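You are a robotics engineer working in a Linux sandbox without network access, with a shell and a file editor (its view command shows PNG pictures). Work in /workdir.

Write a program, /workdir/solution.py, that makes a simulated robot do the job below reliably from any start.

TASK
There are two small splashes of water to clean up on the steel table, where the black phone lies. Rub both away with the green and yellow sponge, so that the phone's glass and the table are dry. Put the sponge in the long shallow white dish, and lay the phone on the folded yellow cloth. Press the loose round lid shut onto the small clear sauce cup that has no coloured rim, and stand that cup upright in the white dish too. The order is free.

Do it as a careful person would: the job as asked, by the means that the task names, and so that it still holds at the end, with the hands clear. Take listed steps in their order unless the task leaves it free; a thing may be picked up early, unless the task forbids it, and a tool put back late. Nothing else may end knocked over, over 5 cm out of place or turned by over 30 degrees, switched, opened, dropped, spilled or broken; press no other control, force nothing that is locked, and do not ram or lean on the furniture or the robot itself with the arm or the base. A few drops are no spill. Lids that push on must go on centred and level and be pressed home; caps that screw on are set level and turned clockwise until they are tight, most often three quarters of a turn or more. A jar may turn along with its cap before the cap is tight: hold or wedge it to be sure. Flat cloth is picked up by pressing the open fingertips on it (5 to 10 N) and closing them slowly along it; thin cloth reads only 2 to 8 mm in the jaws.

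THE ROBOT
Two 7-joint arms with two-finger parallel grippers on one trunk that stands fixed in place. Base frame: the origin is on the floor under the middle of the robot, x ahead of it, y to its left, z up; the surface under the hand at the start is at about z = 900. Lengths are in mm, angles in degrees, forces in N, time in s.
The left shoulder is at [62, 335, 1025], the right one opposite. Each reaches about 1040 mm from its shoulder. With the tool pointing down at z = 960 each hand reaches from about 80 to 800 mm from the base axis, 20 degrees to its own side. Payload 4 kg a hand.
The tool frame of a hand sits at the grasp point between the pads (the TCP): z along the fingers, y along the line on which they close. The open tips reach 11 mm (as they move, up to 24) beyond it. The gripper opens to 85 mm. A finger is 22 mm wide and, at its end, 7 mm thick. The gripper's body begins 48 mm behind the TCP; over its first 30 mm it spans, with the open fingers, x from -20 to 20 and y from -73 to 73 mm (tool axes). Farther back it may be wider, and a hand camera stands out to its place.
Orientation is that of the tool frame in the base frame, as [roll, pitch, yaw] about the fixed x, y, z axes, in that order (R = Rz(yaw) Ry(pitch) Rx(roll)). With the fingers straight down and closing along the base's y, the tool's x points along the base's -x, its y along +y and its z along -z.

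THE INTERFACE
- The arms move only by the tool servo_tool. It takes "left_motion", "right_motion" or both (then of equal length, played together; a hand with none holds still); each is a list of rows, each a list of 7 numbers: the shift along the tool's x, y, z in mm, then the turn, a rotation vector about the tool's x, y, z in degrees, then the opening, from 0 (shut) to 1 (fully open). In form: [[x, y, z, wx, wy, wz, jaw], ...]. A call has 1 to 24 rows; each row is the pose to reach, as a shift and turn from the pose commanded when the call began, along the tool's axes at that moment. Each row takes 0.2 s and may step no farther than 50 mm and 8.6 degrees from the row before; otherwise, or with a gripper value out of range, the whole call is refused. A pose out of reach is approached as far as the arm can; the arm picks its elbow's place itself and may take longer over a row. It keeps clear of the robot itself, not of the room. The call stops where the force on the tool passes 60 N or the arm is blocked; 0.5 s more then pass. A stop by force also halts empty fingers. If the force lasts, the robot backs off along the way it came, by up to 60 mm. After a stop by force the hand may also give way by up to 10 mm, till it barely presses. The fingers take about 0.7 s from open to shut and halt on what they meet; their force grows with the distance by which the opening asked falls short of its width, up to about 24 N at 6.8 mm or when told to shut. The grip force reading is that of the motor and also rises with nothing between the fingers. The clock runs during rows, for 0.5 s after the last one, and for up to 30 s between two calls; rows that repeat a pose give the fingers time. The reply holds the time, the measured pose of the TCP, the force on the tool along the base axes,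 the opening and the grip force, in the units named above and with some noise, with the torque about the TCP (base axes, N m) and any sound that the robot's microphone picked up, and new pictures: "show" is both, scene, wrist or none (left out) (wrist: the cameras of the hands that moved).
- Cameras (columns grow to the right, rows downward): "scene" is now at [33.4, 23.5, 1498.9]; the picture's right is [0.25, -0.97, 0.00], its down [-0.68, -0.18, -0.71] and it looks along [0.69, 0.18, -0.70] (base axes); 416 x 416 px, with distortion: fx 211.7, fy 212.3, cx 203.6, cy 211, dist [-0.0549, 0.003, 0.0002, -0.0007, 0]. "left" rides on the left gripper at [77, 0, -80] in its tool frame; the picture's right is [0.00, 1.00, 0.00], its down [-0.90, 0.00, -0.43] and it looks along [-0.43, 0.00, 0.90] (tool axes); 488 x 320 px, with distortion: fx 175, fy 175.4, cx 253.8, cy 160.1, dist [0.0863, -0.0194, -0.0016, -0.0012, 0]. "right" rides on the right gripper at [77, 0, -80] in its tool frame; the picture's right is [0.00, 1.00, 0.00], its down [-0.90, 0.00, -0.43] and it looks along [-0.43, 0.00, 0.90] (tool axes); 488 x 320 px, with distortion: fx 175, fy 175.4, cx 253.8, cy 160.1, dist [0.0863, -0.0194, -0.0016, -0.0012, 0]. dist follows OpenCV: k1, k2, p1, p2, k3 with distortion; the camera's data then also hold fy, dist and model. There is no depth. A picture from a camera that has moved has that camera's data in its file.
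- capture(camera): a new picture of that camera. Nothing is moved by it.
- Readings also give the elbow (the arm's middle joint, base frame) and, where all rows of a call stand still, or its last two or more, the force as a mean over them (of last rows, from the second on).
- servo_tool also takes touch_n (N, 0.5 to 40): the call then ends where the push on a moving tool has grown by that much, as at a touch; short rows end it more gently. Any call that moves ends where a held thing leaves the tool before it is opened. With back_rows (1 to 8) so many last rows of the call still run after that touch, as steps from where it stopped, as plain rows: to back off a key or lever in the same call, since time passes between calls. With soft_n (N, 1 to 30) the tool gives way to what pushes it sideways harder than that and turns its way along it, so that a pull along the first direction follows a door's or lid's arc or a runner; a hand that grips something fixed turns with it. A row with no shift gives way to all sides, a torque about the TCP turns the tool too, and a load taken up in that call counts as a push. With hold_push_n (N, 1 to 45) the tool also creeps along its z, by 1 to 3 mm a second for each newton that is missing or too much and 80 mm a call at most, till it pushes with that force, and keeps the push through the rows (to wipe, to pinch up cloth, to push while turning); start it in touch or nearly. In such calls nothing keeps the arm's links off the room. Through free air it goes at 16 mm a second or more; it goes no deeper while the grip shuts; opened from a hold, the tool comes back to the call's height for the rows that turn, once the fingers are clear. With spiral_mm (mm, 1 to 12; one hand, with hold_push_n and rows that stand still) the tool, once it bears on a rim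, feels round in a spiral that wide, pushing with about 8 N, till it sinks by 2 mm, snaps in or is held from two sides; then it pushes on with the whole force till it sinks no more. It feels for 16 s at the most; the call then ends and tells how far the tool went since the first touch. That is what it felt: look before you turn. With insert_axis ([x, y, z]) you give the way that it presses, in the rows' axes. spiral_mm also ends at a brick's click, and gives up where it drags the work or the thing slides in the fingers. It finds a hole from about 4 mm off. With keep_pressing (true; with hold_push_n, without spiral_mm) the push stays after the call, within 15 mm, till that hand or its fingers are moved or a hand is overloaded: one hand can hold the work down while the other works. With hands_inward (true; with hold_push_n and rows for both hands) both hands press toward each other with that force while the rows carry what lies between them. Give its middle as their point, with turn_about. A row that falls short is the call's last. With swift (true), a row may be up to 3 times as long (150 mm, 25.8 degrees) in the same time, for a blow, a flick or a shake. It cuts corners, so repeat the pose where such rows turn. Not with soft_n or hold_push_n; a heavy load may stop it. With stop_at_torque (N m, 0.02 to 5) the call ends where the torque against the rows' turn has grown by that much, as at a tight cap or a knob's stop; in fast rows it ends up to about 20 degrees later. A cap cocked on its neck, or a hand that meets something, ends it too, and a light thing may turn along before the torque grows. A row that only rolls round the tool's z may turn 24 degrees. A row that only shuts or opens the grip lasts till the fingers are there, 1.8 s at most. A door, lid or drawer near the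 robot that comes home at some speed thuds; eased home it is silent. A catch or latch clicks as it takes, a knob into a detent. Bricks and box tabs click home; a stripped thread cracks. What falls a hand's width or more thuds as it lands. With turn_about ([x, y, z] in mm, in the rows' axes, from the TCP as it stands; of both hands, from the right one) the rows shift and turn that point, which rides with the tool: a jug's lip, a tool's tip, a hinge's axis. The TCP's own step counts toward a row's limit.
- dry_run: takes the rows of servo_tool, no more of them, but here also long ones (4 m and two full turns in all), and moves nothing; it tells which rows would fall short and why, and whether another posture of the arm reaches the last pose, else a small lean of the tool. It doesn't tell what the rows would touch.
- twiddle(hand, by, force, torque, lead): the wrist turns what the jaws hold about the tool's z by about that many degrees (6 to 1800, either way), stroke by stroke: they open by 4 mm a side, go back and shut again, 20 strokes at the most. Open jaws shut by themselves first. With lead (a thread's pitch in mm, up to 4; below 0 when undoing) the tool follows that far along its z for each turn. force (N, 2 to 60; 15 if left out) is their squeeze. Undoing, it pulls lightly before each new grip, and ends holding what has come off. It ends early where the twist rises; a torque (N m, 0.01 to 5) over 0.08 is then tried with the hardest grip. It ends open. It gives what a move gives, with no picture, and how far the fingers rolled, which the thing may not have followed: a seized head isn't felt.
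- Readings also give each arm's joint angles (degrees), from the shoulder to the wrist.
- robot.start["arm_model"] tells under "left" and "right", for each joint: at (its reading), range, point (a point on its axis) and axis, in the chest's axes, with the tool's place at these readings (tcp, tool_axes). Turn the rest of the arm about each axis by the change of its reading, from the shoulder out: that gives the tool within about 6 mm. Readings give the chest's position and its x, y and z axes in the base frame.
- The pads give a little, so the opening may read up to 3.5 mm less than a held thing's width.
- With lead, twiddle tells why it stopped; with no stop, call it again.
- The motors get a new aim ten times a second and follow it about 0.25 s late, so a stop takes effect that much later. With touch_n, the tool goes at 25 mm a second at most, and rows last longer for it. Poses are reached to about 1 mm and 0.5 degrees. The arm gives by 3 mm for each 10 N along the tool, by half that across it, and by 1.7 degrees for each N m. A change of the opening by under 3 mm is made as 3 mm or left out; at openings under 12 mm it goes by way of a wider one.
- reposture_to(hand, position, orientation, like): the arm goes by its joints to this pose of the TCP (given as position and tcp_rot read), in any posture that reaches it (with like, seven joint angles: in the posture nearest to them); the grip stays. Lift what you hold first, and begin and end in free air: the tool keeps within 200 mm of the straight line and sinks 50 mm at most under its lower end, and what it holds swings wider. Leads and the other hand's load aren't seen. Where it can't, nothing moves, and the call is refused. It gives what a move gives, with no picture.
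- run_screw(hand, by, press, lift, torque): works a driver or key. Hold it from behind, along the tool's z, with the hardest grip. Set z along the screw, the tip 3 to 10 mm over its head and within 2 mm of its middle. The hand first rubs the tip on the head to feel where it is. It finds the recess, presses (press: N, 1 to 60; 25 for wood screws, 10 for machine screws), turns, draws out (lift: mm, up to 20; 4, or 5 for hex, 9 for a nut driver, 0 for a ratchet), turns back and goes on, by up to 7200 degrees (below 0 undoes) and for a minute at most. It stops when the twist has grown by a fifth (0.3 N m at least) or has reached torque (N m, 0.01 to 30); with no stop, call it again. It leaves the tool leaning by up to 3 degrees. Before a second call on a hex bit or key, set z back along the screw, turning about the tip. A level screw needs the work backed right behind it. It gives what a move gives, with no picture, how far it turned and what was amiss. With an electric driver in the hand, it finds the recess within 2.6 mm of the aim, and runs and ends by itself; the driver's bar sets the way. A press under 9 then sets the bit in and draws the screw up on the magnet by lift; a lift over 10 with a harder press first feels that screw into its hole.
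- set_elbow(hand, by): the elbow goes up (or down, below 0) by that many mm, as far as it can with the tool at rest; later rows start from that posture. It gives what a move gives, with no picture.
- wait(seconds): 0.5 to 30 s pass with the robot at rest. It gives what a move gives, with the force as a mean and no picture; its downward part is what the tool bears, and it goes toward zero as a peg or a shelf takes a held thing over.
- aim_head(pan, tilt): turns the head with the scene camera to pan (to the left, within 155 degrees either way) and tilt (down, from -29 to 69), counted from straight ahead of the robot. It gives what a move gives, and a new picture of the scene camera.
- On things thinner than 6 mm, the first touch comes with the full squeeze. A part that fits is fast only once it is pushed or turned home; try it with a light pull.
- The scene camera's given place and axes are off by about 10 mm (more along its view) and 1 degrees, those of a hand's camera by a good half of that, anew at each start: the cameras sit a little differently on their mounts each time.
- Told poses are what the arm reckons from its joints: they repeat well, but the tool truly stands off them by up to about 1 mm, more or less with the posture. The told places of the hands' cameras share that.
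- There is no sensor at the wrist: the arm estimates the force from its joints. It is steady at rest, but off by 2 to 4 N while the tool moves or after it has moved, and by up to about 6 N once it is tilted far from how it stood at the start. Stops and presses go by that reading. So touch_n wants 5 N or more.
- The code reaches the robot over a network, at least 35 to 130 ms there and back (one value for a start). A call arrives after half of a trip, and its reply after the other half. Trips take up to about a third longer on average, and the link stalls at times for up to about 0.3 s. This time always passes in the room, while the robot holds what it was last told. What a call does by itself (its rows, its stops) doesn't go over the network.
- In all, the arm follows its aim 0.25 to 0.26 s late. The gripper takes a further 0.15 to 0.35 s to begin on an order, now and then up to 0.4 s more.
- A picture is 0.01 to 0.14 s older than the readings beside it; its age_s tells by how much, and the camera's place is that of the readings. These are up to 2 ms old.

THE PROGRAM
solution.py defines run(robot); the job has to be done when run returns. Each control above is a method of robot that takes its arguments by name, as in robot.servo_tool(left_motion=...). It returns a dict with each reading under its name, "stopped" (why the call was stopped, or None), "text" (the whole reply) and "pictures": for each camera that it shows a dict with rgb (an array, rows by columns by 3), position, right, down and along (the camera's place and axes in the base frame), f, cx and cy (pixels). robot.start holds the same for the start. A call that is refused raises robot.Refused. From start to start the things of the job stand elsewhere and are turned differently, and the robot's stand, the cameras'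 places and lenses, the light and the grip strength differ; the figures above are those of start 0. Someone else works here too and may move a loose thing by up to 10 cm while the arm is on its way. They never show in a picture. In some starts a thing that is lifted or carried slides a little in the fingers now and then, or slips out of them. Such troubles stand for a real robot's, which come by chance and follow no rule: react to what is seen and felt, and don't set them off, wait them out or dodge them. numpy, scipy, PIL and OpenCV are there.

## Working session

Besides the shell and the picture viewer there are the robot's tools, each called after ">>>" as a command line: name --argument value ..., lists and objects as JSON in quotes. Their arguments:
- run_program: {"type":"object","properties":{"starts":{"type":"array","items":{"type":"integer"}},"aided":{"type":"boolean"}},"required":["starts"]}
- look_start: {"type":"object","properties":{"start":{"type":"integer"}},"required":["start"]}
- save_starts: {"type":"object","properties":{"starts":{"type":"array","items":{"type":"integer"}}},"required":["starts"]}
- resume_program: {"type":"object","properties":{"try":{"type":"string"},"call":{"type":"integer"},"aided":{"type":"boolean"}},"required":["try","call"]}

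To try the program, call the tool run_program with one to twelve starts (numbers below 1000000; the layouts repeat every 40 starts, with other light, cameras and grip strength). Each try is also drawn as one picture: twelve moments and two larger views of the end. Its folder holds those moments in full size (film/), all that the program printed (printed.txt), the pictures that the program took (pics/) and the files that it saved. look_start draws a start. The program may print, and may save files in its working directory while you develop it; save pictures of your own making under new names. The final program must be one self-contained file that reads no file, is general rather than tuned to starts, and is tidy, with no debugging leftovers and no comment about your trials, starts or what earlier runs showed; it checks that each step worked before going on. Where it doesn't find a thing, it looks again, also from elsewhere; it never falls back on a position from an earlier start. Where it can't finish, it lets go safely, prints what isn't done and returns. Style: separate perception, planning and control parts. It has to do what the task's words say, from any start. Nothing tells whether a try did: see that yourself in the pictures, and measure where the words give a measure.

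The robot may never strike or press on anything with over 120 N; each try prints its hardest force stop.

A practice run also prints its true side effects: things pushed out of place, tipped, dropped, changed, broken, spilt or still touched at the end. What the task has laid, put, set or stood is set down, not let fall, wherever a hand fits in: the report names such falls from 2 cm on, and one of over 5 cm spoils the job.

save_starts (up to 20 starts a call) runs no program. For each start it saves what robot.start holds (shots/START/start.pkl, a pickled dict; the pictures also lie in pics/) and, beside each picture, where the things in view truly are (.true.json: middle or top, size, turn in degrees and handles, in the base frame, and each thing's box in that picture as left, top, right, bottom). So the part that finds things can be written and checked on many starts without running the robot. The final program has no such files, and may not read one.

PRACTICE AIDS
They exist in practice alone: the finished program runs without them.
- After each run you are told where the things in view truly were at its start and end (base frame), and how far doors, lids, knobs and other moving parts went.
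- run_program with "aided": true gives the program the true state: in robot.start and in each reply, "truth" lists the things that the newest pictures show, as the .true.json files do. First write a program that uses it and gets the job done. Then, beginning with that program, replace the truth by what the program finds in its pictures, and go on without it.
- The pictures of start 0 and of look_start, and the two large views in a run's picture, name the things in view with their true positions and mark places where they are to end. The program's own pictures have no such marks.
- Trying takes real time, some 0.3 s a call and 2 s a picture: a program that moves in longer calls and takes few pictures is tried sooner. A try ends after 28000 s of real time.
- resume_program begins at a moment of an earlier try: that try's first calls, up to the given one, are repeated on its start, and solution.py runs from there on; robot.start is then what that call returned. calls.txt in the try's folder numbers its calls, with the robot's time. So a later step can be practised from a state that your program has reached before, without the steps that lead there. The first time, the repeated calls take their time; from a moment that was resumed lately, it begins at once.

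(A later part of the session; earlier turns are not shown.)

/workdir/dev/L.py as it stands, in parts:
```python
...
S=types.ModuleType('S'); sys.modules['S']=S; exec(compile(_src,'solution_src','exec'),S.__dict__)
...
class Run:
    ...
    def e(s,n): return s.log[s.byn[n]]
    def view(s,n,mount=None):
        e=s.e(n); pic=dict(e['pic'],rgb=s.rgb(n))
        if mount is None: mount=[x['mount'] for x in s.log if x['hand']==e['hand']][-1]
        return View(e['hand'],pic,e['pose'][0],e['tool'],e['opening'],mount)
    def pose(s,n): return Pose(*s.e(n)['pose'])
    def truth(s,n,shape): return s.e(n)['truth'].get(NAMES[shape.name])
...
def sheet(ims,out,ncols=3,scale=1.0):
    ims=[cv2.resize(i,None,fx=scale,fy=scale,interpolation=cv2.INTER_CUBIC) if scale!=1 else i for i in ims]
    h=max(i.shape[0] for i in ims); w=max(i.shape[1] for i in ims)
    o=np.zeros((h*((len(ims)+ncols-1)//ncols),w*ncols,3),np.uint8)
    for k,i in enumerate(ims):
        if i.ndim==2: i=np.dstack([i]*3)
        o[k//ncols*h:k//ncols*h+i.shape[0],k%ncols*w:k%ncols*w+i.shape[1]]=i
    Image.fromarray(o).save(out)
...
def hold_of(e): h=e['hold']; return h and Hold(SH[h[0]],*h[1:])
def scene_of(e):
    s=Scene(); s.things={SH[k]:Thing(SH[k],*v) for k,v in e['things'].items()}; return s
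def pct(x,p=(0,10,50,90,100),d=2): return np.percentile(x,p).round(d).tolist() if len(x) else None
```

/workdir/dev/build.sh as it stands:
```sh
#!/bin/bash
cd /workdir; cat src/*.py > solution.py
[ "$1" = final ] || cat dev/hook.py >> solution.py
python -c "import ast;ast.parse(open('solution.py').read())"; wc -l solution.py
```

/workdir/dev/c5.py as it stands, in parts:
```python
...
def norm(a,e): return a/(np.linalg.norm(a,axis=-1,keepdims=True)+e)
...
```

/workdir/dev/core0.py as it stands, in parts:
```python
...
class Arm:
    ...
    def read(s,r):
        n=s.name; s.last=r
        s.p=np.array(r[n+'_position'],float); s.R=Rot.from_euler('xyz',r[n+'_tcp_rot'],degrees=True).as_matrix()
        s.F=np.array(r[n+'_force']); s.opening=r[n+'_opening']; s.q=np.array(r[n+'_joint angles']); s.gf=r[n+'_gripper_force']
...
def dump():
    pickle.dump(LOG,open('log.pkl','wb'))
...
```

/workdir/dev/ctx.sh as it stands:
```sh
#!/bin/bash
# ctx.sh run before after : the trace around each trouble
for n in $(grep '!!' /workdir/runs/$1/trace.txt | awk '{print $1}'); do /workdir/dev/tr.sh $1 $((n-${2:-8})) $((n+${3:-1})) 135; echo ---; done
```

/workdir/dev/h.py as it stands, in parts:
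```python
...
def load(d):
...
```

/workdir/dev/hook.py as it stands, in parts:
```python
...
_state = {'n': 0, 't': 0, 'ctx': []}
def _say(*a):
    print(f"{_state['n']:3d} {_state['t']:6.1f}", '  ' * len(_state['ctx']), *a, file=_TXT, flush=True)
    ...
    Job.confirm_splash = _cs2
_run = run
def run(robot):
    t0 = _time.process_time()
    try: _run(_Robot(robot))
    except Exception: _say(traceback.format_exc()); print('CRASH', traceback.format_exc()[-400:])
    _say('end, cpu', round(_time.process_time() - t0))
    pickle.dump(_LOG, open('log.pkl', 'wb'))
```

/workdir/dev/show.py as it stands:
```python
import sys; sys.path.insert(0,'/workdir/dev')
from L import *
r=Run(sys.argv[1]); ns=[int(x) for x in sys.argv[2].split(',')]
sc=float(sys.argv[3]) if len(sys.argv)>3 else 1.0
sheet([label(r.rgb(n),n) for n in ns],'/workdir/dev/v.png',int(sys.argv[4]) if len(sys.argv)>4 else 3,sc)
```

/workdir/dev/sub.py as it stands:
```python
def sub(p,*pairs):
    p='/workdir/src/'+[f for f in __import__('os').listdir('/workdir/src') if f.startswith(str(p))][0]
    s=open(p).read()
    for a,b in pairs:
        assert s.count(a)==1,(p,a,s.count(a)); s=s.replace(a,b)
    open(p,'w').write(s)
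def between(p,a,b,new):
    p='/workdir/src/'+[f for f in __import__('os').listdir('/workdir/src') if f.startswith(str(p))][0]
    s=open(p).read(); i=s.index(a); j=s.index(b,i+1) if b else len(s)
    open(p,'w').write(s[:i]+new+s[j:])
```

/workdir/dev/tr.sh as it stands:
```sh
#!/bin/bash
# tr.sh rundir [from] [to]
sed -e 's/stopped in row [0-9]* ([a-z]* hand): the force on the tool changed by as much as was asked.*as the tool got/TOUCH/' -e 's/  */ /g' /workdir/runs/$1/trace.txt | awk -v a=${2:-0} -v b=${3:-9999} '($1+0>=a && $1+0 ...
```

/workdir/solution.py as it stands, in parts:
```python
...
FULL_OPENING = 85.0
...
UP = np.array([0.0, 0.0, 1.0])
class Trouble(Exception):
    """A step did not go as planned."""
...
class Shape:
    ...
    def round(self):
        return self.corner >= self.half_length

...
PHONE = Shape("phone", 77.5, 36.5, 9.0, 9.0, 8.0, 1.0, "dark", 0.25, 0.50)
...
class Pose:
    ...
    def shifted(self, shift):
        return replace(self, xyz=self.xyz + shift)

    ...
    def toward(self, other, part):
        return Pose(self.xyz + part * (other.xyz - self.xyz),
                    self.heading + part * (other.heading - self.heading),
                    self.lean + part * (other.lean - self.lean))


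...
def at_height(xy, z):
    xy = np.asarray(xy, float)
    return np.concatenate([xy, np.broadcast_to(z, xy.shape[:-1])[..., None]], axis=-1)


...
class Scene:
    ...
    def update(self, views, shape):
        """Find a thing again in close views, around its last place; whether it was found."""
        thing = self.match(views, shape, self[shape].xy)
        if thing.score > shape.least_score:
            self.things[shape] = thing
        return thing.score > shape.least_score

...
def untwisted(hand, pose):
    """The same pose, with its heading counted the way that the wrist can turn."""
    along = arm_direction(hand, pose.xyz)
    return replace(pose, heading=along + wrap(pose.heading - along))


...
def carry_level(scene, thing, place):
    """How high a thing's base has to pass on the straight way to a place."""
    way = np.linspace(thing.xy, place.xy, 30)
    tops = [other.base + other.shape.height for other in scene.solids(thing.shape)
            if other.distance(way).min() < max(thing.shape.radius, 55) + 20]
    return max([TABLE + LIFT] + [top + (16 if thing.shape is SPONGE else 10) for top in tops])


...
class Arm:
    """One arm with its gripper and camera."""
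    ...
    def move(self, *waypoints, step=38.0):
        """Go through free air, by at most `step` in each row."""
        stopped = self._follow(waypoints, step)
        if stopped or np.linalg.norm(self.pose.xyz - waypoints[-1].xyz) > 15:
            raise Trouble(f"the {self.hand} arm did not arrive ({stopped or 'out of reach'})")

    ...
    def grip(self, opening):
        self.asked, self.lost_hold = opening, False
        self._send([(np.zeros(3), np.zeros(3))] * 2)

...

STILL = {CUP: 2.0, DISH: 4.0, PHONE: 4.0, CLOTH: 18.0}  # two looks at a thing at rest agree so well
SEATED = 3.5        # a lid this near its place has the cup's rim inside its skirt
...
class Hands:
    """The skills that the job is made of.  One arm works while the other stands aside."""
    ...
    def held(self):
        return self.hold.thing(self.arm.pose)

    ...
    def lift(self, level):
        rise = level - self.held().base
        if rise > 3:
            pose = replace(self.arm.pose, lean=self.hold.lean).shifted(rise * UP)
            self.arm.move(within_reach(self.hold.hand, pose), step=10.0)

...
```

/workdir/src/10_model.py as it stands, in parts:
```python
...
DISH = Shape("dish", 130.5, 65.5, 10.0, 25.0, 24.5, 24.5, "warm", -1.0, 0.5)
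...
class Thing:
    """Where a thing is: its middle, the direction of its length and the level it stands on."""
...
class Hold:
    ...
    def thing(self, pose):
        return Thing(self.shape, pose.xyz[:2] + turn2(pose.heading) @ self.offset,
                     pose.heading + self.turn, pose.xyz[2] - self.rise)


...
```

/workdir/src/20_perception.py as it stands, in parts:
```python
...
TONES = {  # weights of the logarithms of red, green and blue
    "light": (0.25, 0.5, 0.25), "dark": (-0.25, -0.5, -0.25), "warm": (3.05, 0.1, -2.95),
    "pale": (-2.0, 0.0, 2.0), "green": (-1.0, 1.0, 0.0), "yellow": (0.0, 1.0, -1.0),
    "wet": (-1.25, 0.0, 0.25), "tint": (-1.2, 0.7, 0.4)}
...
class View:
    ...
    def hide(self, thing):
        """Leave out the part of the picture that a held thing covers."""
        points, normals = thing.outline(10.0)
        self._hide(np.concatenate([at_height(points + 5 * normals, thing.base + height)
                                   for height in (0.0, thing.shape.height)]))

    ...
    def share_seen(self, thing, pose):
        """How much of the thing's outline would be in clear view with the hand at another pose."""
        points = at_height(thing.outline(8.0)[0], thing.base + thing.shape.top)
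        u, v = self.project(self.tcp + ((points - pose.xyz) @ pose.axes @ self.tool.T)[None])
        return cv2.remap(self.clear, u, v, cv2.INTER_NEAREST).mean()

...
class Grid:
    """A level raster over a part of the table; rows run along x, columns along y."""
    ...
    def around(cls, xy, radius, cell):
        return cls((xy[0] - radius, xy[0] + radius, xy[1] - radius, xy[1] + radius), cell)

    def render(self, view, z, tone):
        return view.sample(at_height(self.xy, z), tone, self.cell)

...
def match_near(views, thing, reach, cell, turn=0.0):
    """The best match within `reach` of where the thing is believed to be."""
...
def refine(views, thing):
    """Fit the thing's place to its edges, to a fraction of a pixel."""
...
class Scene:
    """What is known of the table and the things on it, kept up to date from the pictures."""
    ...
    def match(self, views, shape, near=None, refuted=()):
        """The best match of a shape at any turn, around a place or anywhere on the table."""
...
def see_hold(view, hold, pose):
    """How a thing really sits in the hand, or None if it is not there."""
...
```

View /workdir/dev/v.png

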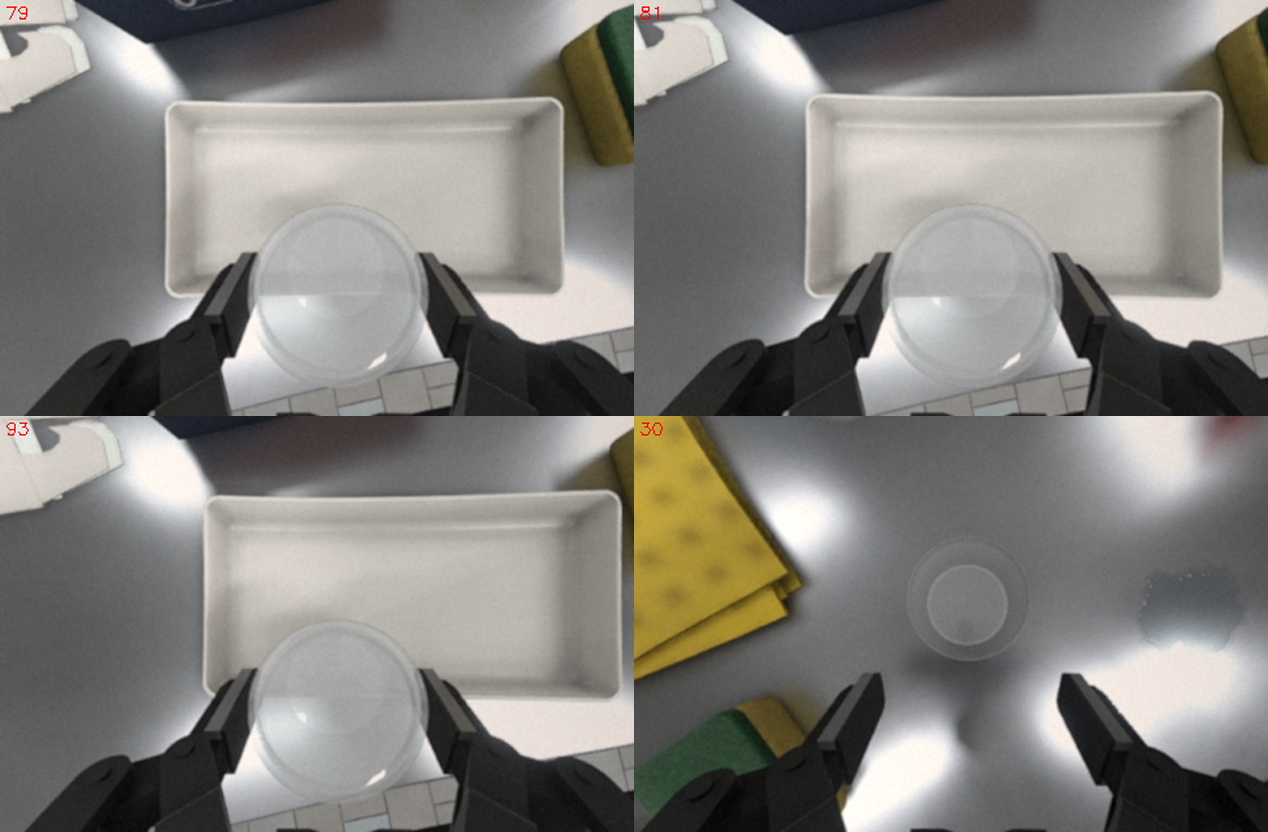

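```bash
cd /workdir; cat dev/ev.py; python - <<'E'
import sys; sys.path.insert(0,'dev')
from L import *
r=Run('022_start30'); ims=[]
for n in (79,81,93):
    v=r.view(n); h=hold_of(r.e(n)); see_hold(v,h,r.pose(n))
    g=Grid.around((522,408),170,1.0)
    for tone in ('warm','light'):
        l,s=g.render(v,924.5,tone); im=np.clip(128+l*(250 if tone=='warm' else 120),0,255).astype(np.uint8); im=np.dstack([im]*3); im[~s,0]=0
        ims.append(im[::-1,::-1])
sheet(ims,'dev/v.png',3)
E
grep -h "match -> dish" runs/02[012]*/trace.txt | python -c "
import sys,re,numpy as np
R=[(float(re.search(r's=([-\d.]+)',l).group(1)),np.hypot(*map(float,re.search(r'err \[(.*?)\]',l).group(1).split()))) for l in sys.stdin if 'err' in l]
R=np.array(R);print(len(R),np.percentile(R[:,0],[0,5,25,50,100]),np.percentile(R[:,1],[50,90,95,99,100]))"
```

```text
"""all logged close looks: true score / false score / error for things at rest in view"""
import sys; sys.path.insert(0,'/workdir/dev')
from L import *
pat=sys.argv[1]; shapes=[SH[x.replace('_',' ')] for x in sys.argv[2].split(',')]; every=int(sys.argv[3]) if len(sys.argv)>3 else 1
R={s:[] for s in shapes}; cnt=0
for d in sorted(glob.glob(f'/workdir/runs/{pat}')):
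    r=Run(os.path.basename(d))
    for e in r.log:
        if not e['things'] or e['pose'][0][2]>1130: continue
        h=hold_of(e); v=None; sc=scene_of(e)
        for sh in shapes:
            if sh not in sc.things: continue
            tr=r.truth(e['n'],sh)
            if not tr: continue
            t=np.array(tr['centre'][:2]); th=sc[sh]
            if np.linalg.norm(th.xy-t)>8: continue
            if v is None:
                v=r.view(e['n'])
                if h: see_hold(v,h,r.pose(e['n'])) or v.hide(h.thing(r.pose(e['n'])))
            sl=np.linalg.norm(t-v.origin[:2])/(v.origin[2]-900)
            if sl>1.0 or v.share_seen(th,r.pose(e['n']))<0.65: continue
            cnt+=1
            if cnt%every: continue
            m=sc.match([v],sh,t); f=sc.match([v],sh,t,refuted=[replace(th,shape=replace(sh,half_length=8.,half_width=8.,corner=8.))])
            R[sh].append((m.score,f.score,np.linalg.norm(m.xy-t),os.path.basename(d),e['n'],sl))
for sh,a in R.items():
    if not a: continue
    print(sh.name,len(a),'true',pct([x[0] for x in a],(0,5,20,50)),'false',pct([x[1] for x in a],(50,80,95,100)),'err',pct([x[2] for x in a],(50,90,100),1))
    print('   low',[(x[3][2:],x[4],round(x[0],2),round(x[2])) for x in sorted(a)[:4]]); print('   false',[(x[3][2:],x[4],round(x[1],2)) for x in sorted(a,key=lambda x:-x[1])[:4]])
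210 [0.1    0.3445 0.6325 0.8    0.91  ] [  1.61554944  87.85175474 127.69273358 134.34000052 137.1541104 ]
```

View /workdir/dev/v.png

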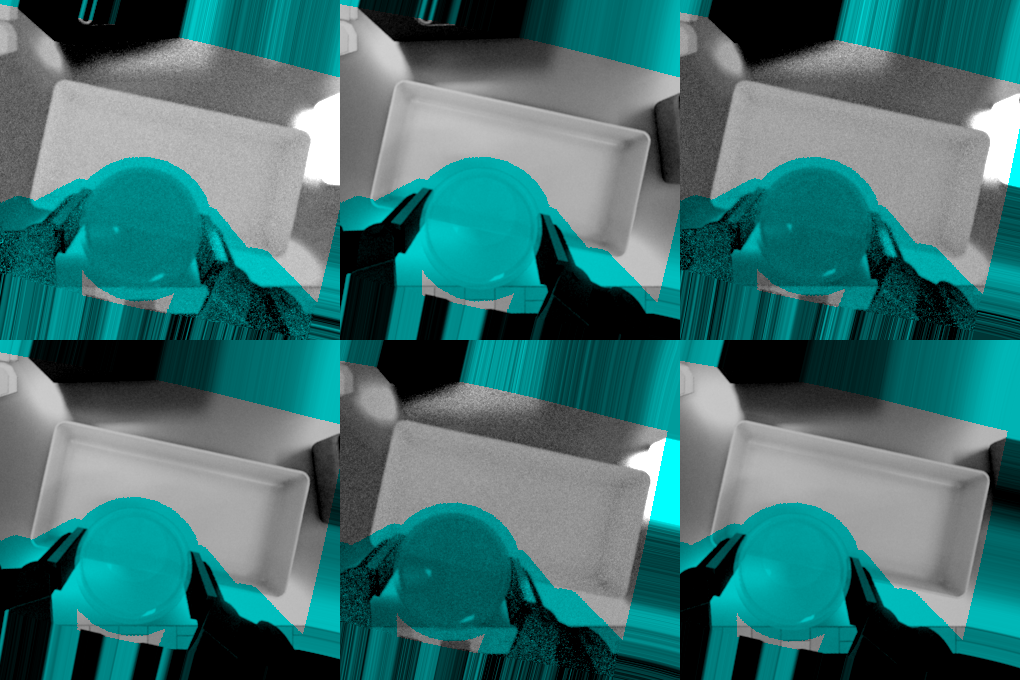

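```bash
cd /workdir; cat > dev/ed.py <<'E'
import sys; sys.path.insert(0,'/workdir/dev')
from L import *
import pickle
if not os.path.exists('/tmp/dishD.pkl'):
    D=[]
    for d in sorted(glob.glob('/workdir/runs/02[012]*')):
        r=Run(os.path.basename(d))
        for e in r.log:
            if not e['things'] or e['pose'][0][2]>1130 or 'dish' not in e['things']: continue
            if not ('bring' in e['ctx'] or 'check' in e['ctx']): continue
            sc=scene_of(e); tr=r.truth(e['n'],DISH)
            if not tr: continue
            t=np.array(tr['centre'][:2]); th=sc[DISH]
            if np.linalg.norm(th.xy-t)>10: continue
            if np.linalg.norm(e['pose'][0][:2]-t)>220: continue
            v=r.view(e['n']); h=hold_of(e)
            if h: see_hold(v,h,r.pose(e['n'])) or v.hide(h.thing(r.pose(e['n'])))
            ss=v.share_seen(th,r.pose(e['n']))
            if ss<0.45: continue
            D.append((os.path.basename(d),e['n'],v,t,th.yaw,ss))
    pickle.dump(D,open('/tmp/dishD.pkl','wb'))
D=pickle.load(open('/tmp/dishD.pkl','rb')); print(len(D))
for name,tone in (('now',(3.05,0.1,-2.95)),('l.6',(3.15,0.3,-2.85)),('l1',(3.25,0.5,-2.75)),('w1.5 l1',(1.75,0.5,-1.25)),('light',(0.25,0.5,0.25))):
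    S.TONES['warm']=tone; R=[]
    for nm,n,v,t,yaw,ss in D[::2]:
        sc=Scene(); m=sc.match([v],DISH,t+[20,13]); m2=refine([v],match_near([v],m,8.,2.,3.))
        f=sc.match([v],DISH,t,refuted=[Thing(replace(DISH,half_length=8.,half_width=8.,corner=8.),t)])
        R.append((m.score,f.score,np.linalg.norm(m.xy-t),np.linalg.norm(m2.xy-t),m2.score))
    R=np.array(R); print(name,'true',pct(R[:,0],(0,5,20,50)),'false',pct(R[:,1],(50,95,100)),'err',pct(R[:,2],(50,90,97,100),1),'err2',pct(R[:,3],(50,90,97,100),1),'s2',pct(R[:,4],(0,5,20,50)),flush=True)
E
time python dev/ed.py; cat dev/es.py
```

```text
187
now true [0.49, 0.55, 0.75, 0.85] false [0.49, 0.59, 0.72] err [1.3, 2.5, 4.8, 46.5] err2 [1.2, 2.4, 3.8, 45.9] s2 [0.45, 0.58, 0.71, 0.84]
l.6 true [0.46, 0.56, 0.69, 0.77] false [0.49, 0.6, 0.68] err [1.2, 2.9, 33.7, 41.0] err2 [1.2, 2.4, 33.3, 40.5] s2 [0.34, 0.58, 0.73, 0.85]
l1 true [0.5, 0.52, 0.59, 0.69] false [0.51, 0.63, 0.65] err [1.4, 33.1, 42.6, 91.9] err2 [1.4, 30.1, 42.0, 91.8] s2 [0.33, 0.48, 0.64, 0.81]
w1.5 l1 true [0.42, 0.44, 0.51, 0.62] false [0.49, 0.62, 0.65] err [2.1, 95.3, 116.1, 116.8] err2 [1.7, 92.9, 116.2, 116.9] s2 [0.22, 0.34, 0.45, 0.72]
light true [0.42, 0.44, 0.48, 0.55] false [0.5, 0.61, 0.64] err [32.8, 92.2, 116.5, 117.0] err2 [32.1, 91.2, 116.5, 117.0] s2 [0.22, 0.35, 0.39, 0.53]
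"""first surveys"""
import sys; sys.path.insert(0,'/workdir/dev')
from L import *
ds=sorted(glob.glob(f'/workdir/runs/{sys.argv[1]}'))
if len(sys.argv)>2: ds=ds[int(sys.argv[2])::2]
for d in ds:
    r=Run(os.path.basename(d)); ns=r.ns()[:10]; V=[r.view(n,np.zeros(6)) for n in ns]; sc=Scene(); sc.first_survey(V); s=os.path.basename(d)
    for sh in (CLOTH,SPONGE,PHONE,DISH,LID,CUP):
        th=sc[sh]; s+=f' | {sh.name[:3]} {np.linalg.norm(th.xy-r.truth(ns[-1],sh)["centre"][:2]):.1f} {th.score:.2f}'
        if sh.round: s+=f'/{sc.match(V,sh).score:.2f}/{sc.match(V,sh,refuted=[th]).score:.2f}'
    sp=find_splash(V,sc.solids(),sc.table); s+=f' spl {np.linalg.norm(sp.xy-scene_of(r.log[-1])[SPLASH].xy):.0f} {sp.score:.2f}/{find_splash(V,sc.solids()+[sp],sc.table).score:.2f}'
    print(s,flush=True)
real	2m43.496s
user	2m40.357s
sys	0m2.669s
```

```bash
cd /workdir; python - <<'E'
import sys; sys.path.insert(0,'dev')
from sub import *
sub(50,('DISH: 4.0, PHONE','DISH: 8.0, PHONE'))
s=open('dev/hook.py').read()
s=s.replace("_run = run\n",'''_FAULTS = {}
try: exec(open('/workdir/dev/faults.py').read())
except Exception: pass
#FAULTS
_F = {}
_carry = Hands.carry
def _carry2(self, place):
    f = _F.get(self.hold.shape.name)
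    if f:
        f[0] -= 1
        if f[0] == 0:
            level = max(carry_level(self.scene, self.held(), place), place.base + 12); self.lift(level)
            over = untwisted(self.hold.hand, self.hold.pose(replace(place, base=level))); a = self.arm
            mid = a.pose.toward(over, f[1]); mid = mid.shifted(at_height(f[2] if len(f) > 2 else (0, 0), 0.0)); a.move(mid, step=24.0)
            keep = a.asked; a.grip(FULL_OPENING); a.move(a.pose.shifted(25 * UP)); a.grip(keep); a.lost_hold = True
            _say('FAULT dropped'); raise Trouble('injected drop')
    return _carry(self, place)
Hands.carry = _carry2
_read0 = Arm._read
def _read2(self, reply):
    _read0(self, reply)
    if _F.get('deaf'): self.snapped = False
Arm._read = _read2
_press0 = Arm.press
def _press2(self, force, depth):
    if _F.get('weak') and _state['ctx'][-1:] == ['fit_lid']: force = min(force, 5.0)
    return _press0(self, force, depth)
Arm.press = _press2
_run = run
''').replace("    t0 = _time.process_time()\n","""    t0 = _time.process_time()
    for t in robot.start.get('truth', []) or []:
        if t['name'] == 'sponge' and 'centre' in t: _F.update(_FAULTS.get(tuple(round(c) for c in t['centre'][:2]), {}))
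    _say('faults', _F)
""").replace("try: exec(open('/workdir/dev/faults.py').read())\nexcept Exception: pass\n","")
open('dev/hook.py','w').write(s)
open('dev/build.sh','w').write('''#!/bin/bash
cd /workdir; cat src/*.py > solution.py
[ "$1" = final ] || sed '/^#FAULTS/r dev/faults.py' dev/hook.py >> solution.py
python -c "import ast;ast.parse(open('solution.py').read())"; wc -l solution.py
''')
open('dev/faults.py','w').write('''_FAULTS = {(456,-1): {'sponge':[1,0.6], 'deaf':1},   # 39
 (540,-10): {'shut cup':[1,0.5], 'phone':[1,0.95]},  # 33
 (433,-24): {'lid':[2,0.75]},  # 32
 (410,-24): {'weak':1, 'sponge':[8,0.8]},  # 31
 (435,3): {'shut cup':[1,1.0], 'sponge':[2,1.0]},  # 29
}
''')
E
dev/build.sh
```

```text
1652 solution.py
```

>>> run_program --starts '[39,33,32,31,29]' --aided true

```text
start 39: the program ran to its end; ended at 485 s after 260 calls; force stops 0; side effects: none; picture: runs/023_start39/film.png
truly, at the start (base frame, mm): sponge middle [456.0, -1.0, 916.0]; ladle rest top [502.0, 239.0, 904.0], turned -3.0 degrees; sauce cup middle [609.0, -21.0, 920.0], turned -54.0 degrees; ladle rest middle [502.0, 239.0, 912.0], turned -3.0 degrees; mobile phone middle [750.0, -194.0, 904.0], turned -64.0 degrees; folded cleaning cloth middle [706.0, 144.0, 910.0], turned 105.0 degrees; lid side flap middle [590.0, -332.0, 933.0], turned to 15.7 degrees (shut 104.0, open 0.0); lid side flap middle [824.0, 275.0, 1016.0], turned to -0.0 degrees (shut 101.0, open 0.0); rice meal box middle [735.0, 395.0, 929.0], turned -88.0 degrees
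truly, at the end (base frame, mm): sponge middle [494.0, 180.0, 920.0]; ladle rest top [502.0, 239.0, 904.0], turned -3.0 degrees; sauce cup middle [506.0, 297.0, 924.0], turned -31.0 degrees; ladle rest middle [502.0, 239.0, 912.0], turned -3.0 degrees; mobile phone middle [699.0, 140.0, 925.0], turned -49.0 degrees; folded cleaning cloth middle [706.0, 144.0, 910.0], turned 105.0 degrees; box lid middle [479.0, -618.0, 961.0], turned to 98.4 degrees (shut 98.0, open 0.0); fried-chicken box middle [508.0, -606.0, 959.0], turned -67.0 degrees; sauce cup lid middle [506.0, 297.0, 942.0], turned -65.0 degrees; box lid middle [565.0, -444.0, 916.0], turned to 7.8 degrees (shut 98.0, open 0.0); lid side flap middle [550.0, -559.0, 908.0], turned to 1.3 degrees (shut 104.0, open 0.0); box lid middle [588.0, -492.0, 916.0], turned to 9.8 degrees (shut 98.0, open 0.0); fried-chicken box middle [649.0, -465.0, 987.0], turned 80.0 degrees; fried-chicken box middle [654.0, -550.0, 982.0], turned 54.0 degrees; lid side flap middle [590.0, -332.0, 933.0], turned to 15.7 degrees (shut 104.0, open 0.0)
truly, parts that move: lid side flap turns from 104 (shut) to 0 (open) degrees: 15.7 at the start, 15.7 to 15.7 on the way, 15.7 at the end; lid side flap turns from 101 (shut) to 0 (open) degrees: -0 at the start, -0 to -0 on the way, -0 at the end; lid side flap turns from 104 (shut) to 0 (open) degrees: 15.7 at the start, 15.7 to 15.7 on the way, 15.7 at the end; box lid turns from 98 (shut) to 0 (open) degrees: 98.4 at the start, 98.4 to 98.4 on the way, 98.4 at the end; box lid turns from 98 (shut) to 0 (open) degrees: 7.8 at the start, 7.8 to 7.8 on the way, 7.8 at the end; box lid turns from 98 (shut) to 0 (open) degrees: 9.8 at the start, 9.8 to 9.8 on the way, 9.8 at the end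; lid side flap turns from 104 (shut) to 0 (open) degrees: 1.3 at the start, 1.3 to 1.3 on the way, 1.3 at the end; corner tab turns from 89 (shut) to 0 (open) degrees: 0 at the start, 0 to 0 on the way, 0 at the end
Trouble: injected drop.

start 33: the program ran to its end; ended at 519 s after 288 calls; force stops 0; side effects: none; picture: runs/023_start33/film.png
truly, at the start (base frame, mm): sponge middle [540.0, -10.0, 916.0]; ladle rest top [524.0, 221.0, 904.0], turned -12.0 degrees; sauce cup middle [655.0, -61.0, 920.0], turned 70.0 degrees; ladle rest middle [524.0, 221.0, 912.0], turned -12.0 degrees; mobile phone middle [800.0, -194.0, 904.0], turned -64.0 degrees; folded cleaning cloth middle [755.0, 142.0, 910.0], turned 111.0 degrees; lid side flap middle [640.0, -332.0, 933.0], turned to 15.7 degrees (shut 104.0, open 0.0)
truly, at the end (base frame, mm): sponge middle [505.0, 167.0, 920.0]; ladle rest top [524.0, 221.0, 904.0], turned -12.0 degrees; sauce cup middle [536.0, 277.0, 924.0], turned 97.0 degrees; ladle rest middle [524.0, 221.0, 912.0], turned -12.0 degrees; mobile phone middle [749.0, 141.0, 925.0], turned -102.0 degrees; folded cleaning cloth middle [755.0, 142.0, 910.0], turned 111.0 degrees; lid side flap middle [515.0, -526.0, 965.0], turned to 99.4 degrees (shut 104.0, open 0.0); box lid middle [529.0, -618.0, 961.0], turned to 98.4 degrees (shut 98.0, open 0.0); fried-chicken box middle [558.0, -606.0, 959.0], turned -67.0 degrees; sauce cup lid middle [536.0, 277.0, 942.0], turned -47.0 degrees; box lid middle [616.0, -444.0, 916.0], turned to 7.8 degrees (shut 98.0, open 0.0); lid side flap middle [600.0, -559.0, 908.0], turned to 1.3 degrees (shut 104.0, open 0.0); box lid middle [639.0, -491.0, 916.0], turned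 to 9.8 degrees (shut 98.0, open 0.0); fried-chicken box middle [699.0, -465.0, 987.0], turned 80.0 degrees; lid side flap middle [640.0, -332.0, 933.0], turned to 15.7 degrees (shut 104.0, open 0.0); fried-chicken box middle [704.0, -550.0, 982.0], turned 54.0 degrees
truly, parts that move: lid side flap turns from 104 (shut) to 0 (open) degrees: 15.7 at the start, 0 to 15.7 on the way, 1.3 at the end; box lid turns from 98 (shut) to 0 (open) degrees: 98.4 at the start, 98.4 to 98.4 on the way, 98.4 at the end; box lid turns from 98 (shut) to 0 (open) degrees: 7.8 at the start, 7.8 to 7.8 on the way, 7.8 at the end; lid side flap turns from 104 (shut) to 0 (open) degrees: 15.7 at the start, 15.7 to 15.7 on the way, 15.7 at the end; lid side flap turns from 104 (shut) to 0 (open) degrees: 1.3 at the start, 1.3 to 1.3 on the way, 1.3 at the end; box lid turns from 98 (shut) to 0 (open) degrees: 9.8 at the start, 9.8 to 9.8 on the way, 9.8 at the end; corner tab turns from 89 (shut) to 0 (open) degrees: 0 at the start, 0 to 0 on the way, 0 at the end; corner tab turns from 88 (shut) to 0 (open) degrees: 0 at the start, 0 to 0 on the way, 0 at the end
Trouble: injected drop.
Trouble: injected drop.

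start 32: the program ran to its end; ended at 2490 s after 1005 calls; force stops 0; side effects: none; picture: runs/023_start32/film.png
truly, at the start (base frame, mm): sponge middle [433.0, -24.0, 916.0]; ladle rest top [470.0, 265.0, 904.0], turned 6.0 degrees; sauce cup middle [671.0, -51.0, 920.0], turned 0.0 degrees; ladle rest middle [470.0, 265.0, 912.0], turned 6.0 degrees; mobile phone middle [750.0, -194.0, 904.0], turned -64.0 degrees; folded cleaning cloth middle [674.0, 136.0, 910.0], turned 91.0 degrees; lid side flap middle [590.0, -332.0, 933.0], turned to 15.7 degrees (shut 104.0, open 0.0); lid side flap middle [824.0, 275.0, 1016.0], turned to -0.0 degrees (shut 101.0, open 0.0); rice meal box middle [735.0, 395.0, 929.0], turned -88.0 degrees
truly, at the end (base frame, mm): sponge middle [433.0, -24.0, 916.0]; ladle rest top [470.0, 265.0, 904.0], turned 6.0 degrees; sauce cup middle [671.0, -51.0, 920.0], turned 0.0 degrees; ladle rest middle [470.0, 265.0, 912.0], turned 6.0 degrees; mobile phone middle [750.0, -194.0, 904.0], turned -64.0 degrees; folded cleaning cloth middle [674.0, 136.0, 910.0], turned 91.0 degrees; box lid middle [479.0, -618.0, 961.0], turned to 98.4 degrees (shut 98.0, open 0.0); fried-chicken box middle [508.0, -606.0, 959.0], turned -67.0 degrees; box lid middle [565.0, -444.0, 916.0], turned to 7.8 degrees (shut 98.0, open 0.0); lid side flap middle [550.0, -559.0, 908.0], turned to 1.3 degrees (shut 104.0, open 0.0); box lid middle [588.0, -492.0, 916.0], turned to 9.8 degrees (shut 98.0, open 0.0); fried-chicken box middle [649.0, -465.0, 987.0], turned 80.0 degrees; fried-chicken box middle [654.0, -550.0, 982.0], turned 54.0 degrees; lid side flap middle [590.0, -332.0, 933.0], turned to 15.7 degrees (shut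 104.0, open 0.0)
truly, parts that move: lid side flap turns from 104 (shut) to 0 (open) degrees: 15.7 at the start, 15.7 to 15.7 on the way, 15.7 at the end; lid side flap turns from 101 (shut) to 0 (open) degrees: -0 at the start, -0 to -0 on the way, -0 at the end; lid side flap turns from 104 (shut) to 0 (open) degrees: 15.7 at the start, 1.3 to 15.7 on the way, 15.7 at the end; box lid turns from 98 (shut) to 0 (open) degrees: 98.4 at the start, 98.4 to 98.4 on the way, 98.4 at the end; box lid turns from 98 (shut) to 0 (open) degrees: 7.8 at the start, 7.8 to 7.8 on the way, 7.8 at the end; box lid turns from 98 (shut) to 0 (open) degrees: 9.8 at the start, 9.8 to 9.8 on the way, 9.8 at the end; lid side flap turns from 104 (shut) to 0 (open) degrees: 1.3 at the start, 1.3 to 1.3 on the way, 1.3 at the end; corner tab turns from 89 (shut) to 0 (open) degrees: 0 at the start, 0 to 0 on the way, 0 at the end
Trouble: injected drop.
Trouble: no hand gets a hold on the shut cup.
Trouble: the shut cup is not where it was.
Trouble: the shut cup is not where it was.
Trouble: the shut cup is not where it was.
Trouble: no hand gets a hold on the shut cup.
Trouble: the shut cup is not where it was.
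Trouble: the shut cup is not where it was.
Trouble: the shut cup is not where it was.
Trouble: the shut cup is not where it was.
Trouble: the shut cup is not where it was.
Trouble: the shut cup is not where it was.
Trouble: no hand gets a hold on the shut cup.
Trouble: the shut cup is not where it was.
Trouble: the shut cup is not where it was.
Not done: the cup is not in the dish.
Not done: the water is not wiped up.
Not done: the sponge is not in the dish.
Not done: the phone is not on the cloth.
Not done: the result is not checked.

start 31: the program ran to its end; ended at 571 s after 306 calls; force stops 0; side effects: none; picture: runs/023_start31/film.png
truly, at the start (base frame, mm): sponge middle [410.0, -24.0, 916.0]; ladle rest top [450.0, 200.0, 904.0], turned 0.0 degrees; sauce cup middle [621.0, -58.0, 920.0], turned -120.0 degrees; ladle rest middle [450.0, 200.0, 912.0], turned 0.0 degrees; mobile phone middle [700.0, -194.0, 904.0], turned -64.0 degrees; folded cleaning cloth middle [680.0, 155.0, 910.0], turned -90.0 degrees; lid side flap middle [540.0, -332.0, 933.0], turned to 15.7 degrees (shut 104.0, open 0.0); box lid middle [515.0, -444.0, 916.0], turned to 7.8 degrees (shut 98.0, open 0.0)
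truly, at the end (base frame, mm): sponge middle [445.0, 143.0, 920.0]; ladle rest top [450.0, 200.0, 904.0], turned 0.0 degrees; sauce cup middle [450.0, 259.0, 924.0], turned -103.0 degrees; ladle rest middle [450.0, 200.0, 912.0], turned 0.0 degrees; mobile phone middle [677.0, 152.0, 925.0], turned -44.0 degrees; folded cleaning cloth middle [680.0, 155.0, 910.0], turned -90.0 degrees; box lid middle [429.0, -618.0, 961.0], turned to 98.4 degrees (shut 98.0, open 0.0); fried-chicken box middle [458.0, -606.0, 959.0], turned -67.0 degrees; box lid middle [515.0, -444.0, 916.0], turned to 7.8 degrees (shut 98.0, open 0.0); fried-chicken box middle [599.0, -465.0, 987.0], turned 80.0 degrees; lid side flap middle [500.0, -559.0, 908.0], turned to 1.3 degrees (shut 104.0, open 0.0); lid side flap middle [475.0, -589.0, 903.0], turned to 3.6 degrees (shut 104.0, open 0.0); fried-chicken box middle [604.0, -550.0, 982.0], turned 54.0 degrees; sauce cup lid middle [450.0, 259.0, 942.0], turned -73.0 degrees; lid side flap middle [540.0, -332.0, 933.0], turned to 15.7 degrees (shut 104.0, open 0.0); box lid middle [660.0, -487.0, 935.0], turned to 1.5 degrees (shut 98.0, open 0.0)
truly, parts that move: lid side flap turns from 104 (shut) to 0 (open) degrees: 15.7 at the start, 15.7 to 15.7 on the way, 15.7 at the end; box lid turns from 98 (shut) to 0 (open) degrees: 7.8 at the start, 1.5 to 7.8 on the way, 7.8 at the end; corner tab turns from 89 (shut) to 0 (open) degrees: 0 at the start, 0 to 0 on the way, 0 at the end; corner tab turns from 88 (shut) to 0 (open) degrees: 0 at the start, 0 to 0 on the way, 0 at the end; box lid turns from 98 (shut) to 0 (open) degrees: 7.8 at the start, 7.8 to 7.8 on the way, 7.8 at the end; lid side flap turns from 104 (shut) to 0 (open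) degrees: 15.7 at the start, 15.7 to 15.7 on the way, 15.7 at the end; box lid turns from 98 (shut) to 0 (open) degrees: 9.8 at the start, 9.8 to 9.8 on the way, 9.8 at the end; lid side flap turns from 104 (shut) to 0 (open) degrees: 1.3 at the start, 1.3 to 1.3 on the way, 1.3 at the end
Trouble: injected drop.
Trouble: the right arm did not arrive (stopped in row 5 (right hand): the held thing left the tool; the commanded pose is now the measured one).

start 29: the program ran to its end; ended at 1279 s after 567 calls; force stops 0; side effects: none; picture: runs/023_start29/film.png
truly, at the start (base frame, mm): sponge middle [435.0, 3.0, 916.0]; ladle rest top [437.0, 221.0, 904.0], turned 1.0 degrees; sauce cup middle [643.0, -65.0, 920.0], turned 148.0 degrees; ladle rest middle [437.0, 221.0, 912.0], turned 1.0 degrees; mobile phone middle [750.0, -194.0, 904.0], turned -64.0 degrees; folded cleaning cloth middle [699.0, 155.0, 910.0], turned -135.0 degrees; lid side flap middle [590.0, -332.0, 933.0], turned to 15.7 degrees (shut 104.0, open 0.0); box lid middle [565.0, -444.0, 916.0], turned to 7.8 degrees (shut 98.0, open 0.0); fried-chicken box middle [649.0, -465.0, 987.0], turned 80.0 degrees; sauce cup lid middle [780.0, -20.0, 905.0], turned -90.0 degrees; rice meal box middle [735.0, 395.0, 929.0], turned -88.0 degrees; lid side flap middle [824.0, 275.0, 1016.0], turned to -0.0 degrees (shut 101.0, open 0.0); box lid middle [588.0, -492.0, 916.0], turned to 9.8 degrees (shut 98.0, open 0.0)
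truly, at the end (base frame, mm): sponge middle [747.0, -197.0, 925.0]; ladle rest top [437.0, 221.0, 904.0], turned 1.0 degrees; sauce cup middle [436.0, 281.0, 924.0], turned 165.0 degrees; ladle rest middle [437.0, 221.0, 912.0], turned 1.0 degrees; mobile phone middle [750.0, -194.0, 904.0], turned -64.0 degrees; folded cleaning cloth middle [699.0, 155.0, 910.0], turned -135.0 degrees; box lid middle [479.0, -618.0, 961.0], turned to 98.4 degrees (shut 98.0, open 0.0); fried-chicken box middle [508.0, -606.0, 959.0], turned -67.0 degrees; sauce cup lid middle [436.0, 281.0, 942.0], turned -74.0 degrees; box lid middle [565.0, -444.0, 916.0], turned to 7.8 degrees (shut 98.0, open 0.0); lid side flap middle [550.0, -559.0, 908.0], turned to 1.3 degrees (shut 104.0, open 0.0); box lid middle [588.0, -492.0, 916.0], turned to 9.8 degrees (shut 98.0, open 0.0); fried-chicken box middle [649.0, -465.0, 987.0], turned 80.0 degrees; fried-chicken box middle [654.0, -550.0, 982.0], turned 54.0 degrees; lid side flap middle [590.0, -332.0, 933.0], turned to 15.7 degrees (shut 104.0, open 0.0)
truly, parts that move: lid side flap turns from 104 (shut) to 0 (open) degrees: 15.7 at the start, 15.7 to 15.7 on the way, 15.7 at the end; box lid turns from 98 (shut) to 0 (open) degrees: 7.8 at the start, 7.8 to 7.8 on the way, 7.8 at the end; lid side flap turns from 101 (shut) to 0 (open) degrees: -0 at the start, -0 to -0 on the way, -0 at the end; box lid turns from 98 (shut) to 0 (open) degrees: 9.8 at the start, 9.8 to 9.8 on the way, 9.8 at the end; lid side flap turns from 104 (shut) to 0 (open) degrees: 15.7 at the start, 1.3 to 15.7 on the way, 1.3 at the end; corner tab turns from 89 (shut) to 0 (open) degrees: 0 at the start, 0 to 0 on the way, 0 at the end; box lid turns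 from 98 (shut) to 0 (open) degrees: 98.4 at the start, 98.4 to 98.4 on the way, 98.4 at the end; lid side flap turns from 104 (shut) to 0 (open) degrees: 1.3 at the start, 1.3 to 1.3 on the way, 1.3 at the end
Trouble: injected drop.
Trouble: injected drop.
Trouble: the sponge is no longer between the fingers.
Trouble: the sponge is no longer between the fingers.
Trouble: the sponge is no longer between the fingers.
Trouble: the sponge is no longer between the fingers.
Trouble: the sponge is no longer between the fingers.
Trouble: the sponge is no longer between the fingers.
Trouble: the sponge is no longer between the fingers.
Trouble: the sponge is no longer between the fingers.
Trouble: the sponge is no longer between the fingers.
Trouble: the sponge is no longer between the fingers.
Trouble: the sponge is no longer between the fingers.
Trouble: the sponge is no longer between the fingers.
Trouble: the sponge is no longer between the fingers.
Not done: the water is not wiped up.
Not done: the sponge is not in the dish.
Not done: the phone is not on the cloth.
Not done: the result is not checked.
```

```bash
cd /workdir; f(){ grep -n FAULT runs/$1/trace.txt | tail -1 | awk -F: '{print $2}' | awk '{print $1}'; }; n=$(f 023_start32); dev/tr.sh 023_start32 $((n-5)) $((n+50)) 130 | grep -v " \. [lr] "; n=$(f 023_start29); echo; dev/tr.sh 023_start29 $((n-3)) $((n+45)) 130 | grep -v " \. [lr] "; grep -E "press_lid|snap" runs/023_start3[19]/trace.txt | cut -c1-200
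```

```text
 47 105.7 truth moved sauce cup lid [781.0, -21.0, 953.0] -> [626.0, -129.0, 953.0] 0
 48 105.7 see_hold -> off [-0.4 -0.7] turn 0.0 w 77.7 lid [ 626.4 -129.1] yaw 30 base 948.8 s=1.00 err [ 0.4 -0.1] z 953.0 tilt 0
 48 105.7 match -> cup [671.9 -50.9] yaw 0 base 900.0 s=0.66 err [0.9 0.1] z 920.0 tilt 0
 49 107.7 truth moved sauce cup lid [626.0, -129.0, 953.0] -> [661.0, -70.0, 952.0] 0
 50 109.1 truth moved sauce cup lid [661.0, -70.0, 952.0] -> [646.0, -93.0, 927.0] 37
 52 111.8 FAULT dropped
 52 111.8 !! Trouble('injected drop')
 52 111.8 take_stock
 52 111.8 let_go
 75 146.5 match -> cloth [668.8 132.5] yaw 1 base 900.0 s=0.92 err [-5.2 -3.5] z 910.0 tilt 0
 75 146.5 match -> dish [470.9 265.5] yaw 96 base 900.0 s=0.86 err [0.9 0.5] z 912.0 tilt 0
 75 146.5 match -> sponge [433.7 -23.7] yaw 132 base 900.0 s=0.88 err [0.7 0.3] z 916.0 tilt None
 75 146.5 match -> phone [ 750.8 -194.3] yaw 26 base 900.0 s=0.86 err [ 0.8 -0.3] z 904.0 tilt 0
 75 146.5 match -> shut cup [643.9 -96.4] yaw -0 base 900.0 s=0.43 err [-2.1 -3.4] z 927.0 tilt 37
 75 146.5 match -> lid [669.3 -58.6] yaw 0 base 900.0 s=0.38 err [23.3 34.4] z 927.0 tilt 37
 75 146.5 match -> cup [426.1 359.2] yaw 0 base 904.0 s=0.26 err [-244.9 410.2] z 920.0 tilt 0
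 75 146.5 inspect shut cup
 77 177.7 match -> shut cup [643.3 -97.2] yaw -0 base 900.0 s=0.45 err [-2.7 -4.2] z 927.0 tilt 37
 79 179.5 match -> shut cup [642.3 -95.8] yaw 0 base 900.0 s=0.37 err [-3.7 -2.8] z 927.0 tilt 37
 81 182.5 match -> shut cup [645.3 -95.4] yaw -0 base 900.0 s=0.51 err [-0.7 -2.4] z 927.0 tilt 37
 81 182.5 stow_cup
 81 182.5 pick shut cup 
 85 193.9 match -> shut cup [652.6 -84.5] yaw 0 base 900.0 s=0.42 err [6.6 8.5] z 927.0 tilt 37
 85 193.9 inspect shut cup
 89 204.5 match -> shut cup [655.7 -79.3] yaw 0 base 900.0 s=0.45 err [ 9.7 13.7] z 927.0 tilt 37
 91 206.3 match -> shut cup [650.9 -80.4] yaw -0 base 900.0 s=0.37 err [ 4.9 12.6] z 927.0 tilt 37
 93 209.3 match -> shut cup [647. -93.7] yaw -0 base 900.0 s=0.49 err [ 1. -0.7] z 927.0 tilt 37
 97 221.0 match -> shut cup [650.2 -87.4] yaw 0 base 900.0 s=0.42 err [4.2 5.6] z 927.0 tilt 37
 97 221.0 inspect shut cup
101 232.1 match -> shut cup [643.1 -98.2] yaw -0 base 900.0 s=0.44 err [-2.9 -5.2] z 927.0 tilt 37

115 231.3 truth moved sponge [681.0, -82.0, 944.0] -> [748.0, -196.0, 943.0] 
116 232.8 truth moved sponge [748.0, -196.0, 943.0] -> [747.0, -197.0, 925.0] 
118 235.2 FAULT dropped
118 235.2 !! Trouble('injected drop')
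118 235.2 take_stock
118 235.2 let_go
141 272.3 match -> cloth [699.2 153.6] yaw 45 base 900.0 s=0.93 err [ 0.2 -1.4] z 910.0 tilt 0
141 272.3 match -> dish [437.9 222.1] yaw 91 base 900.0 s=0.83 err [0.9 1.1] z 912.0 tilt 0
141 272.3 match -> sponge [ 750.3 -197.3] yaw 15 base 900.0 s=0.82 err [ 3.3 -0.3] z 925.0 tilt None
141 272.3 match -> phone [288.4 283.6] yaw 1 base 900.0 s=0.53 err [-461.6 477.6] z 904.0 tilt 0
141 272.3 match -> shut cup [437.5 281.1] yaw 0 base 904.0 s=0.61 err [1.5 0.1] z 942.0 tilt 0
141 272.3 match -> lid [438.9 277.2] yaw 0 base 904.0 s=0.50 err [ 2.9 -3.8] z 942.0 tilt 0
141 272.3 match -> cup [412.1 125.7] yaw 0 base 904.0 s=0.26 err [ -23.9 -155.3] z 924.0 tilt 0
141 272.3 inspect shut cup
144 306.8 match -> shut cup [438.2 280.5] yaw 0 base 904.0 s=0.72 err [ 2.2 -0.5] z 942.0 tilt 0
144 306.8 wipe_up
144 306.8 pick sponge 
147 314.8 match -> sponge [ 749.8 -195.8] yaw 16 base 900.0 s=0.66 err [2.8 1.2] z 925.0 tilt None
149 316.1 match -> sponge [ 749.1 -196.3] yaw 16 base 900.0 s=0.63 err [2.1 0.7] z 925.0 tilt None
149 316.1 line_up -> right lean 20.0 heading 16 stretch 625
152 320.9 !! Trouble('the sponge is no longer between the fingers')
152 320.9 take_stock
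152 320.9 let_go
runs/023_start31/trace.txt: 59  119.7      press_lid
runs/023_start31/trace.txt: 70  134.4        . l [620.  -59.  967.9] F [ 1.7 -0.1 15.4] w 0.0  ['heard: snap']
runs/023_start39/trace.txt: 61  127.8      . r [612.7 -18.  951. ] F [-2.8 -3.  15. ] w 77.1  ['heard: snap']
runs/023_start39/trace.txt: 66  134.8      press_lid
```

```bash
cd /workdir; dev/ctx.sh 023_start31 3 0 | cut -c1-150 | tail -8; python dev/show.py 023_start32 77,79,81 1.0 3
```

```text
235 442.8 see_hold -> off [0.3 1.2] turn 0.1 w 73.9 phone [ 698.5 -191.9] yaw 26 base 935.4 s=1.00 err [-0.5 1.1] z 940.0 tilt 1
235 442.8 bring cloth 
236 444.8 truth moved mobile phone [699.0, -193.0, 940.0] -> [692.0, -142.0, 904.0] 0
236 444.8 . r [681.6 -84.5 954. ] F [-0.1 -1.8 -0.5] w 60.1 stopped in row 5 (right hand): the held thing left the tool; the commanded 
236 444.8 !! Trouble('the right arm did not arrive (stopped in row 5 (right hand): the held thing left the tool; the commanded pose is 
236 444.8 take_stock
236 444.8 let_go
---
```

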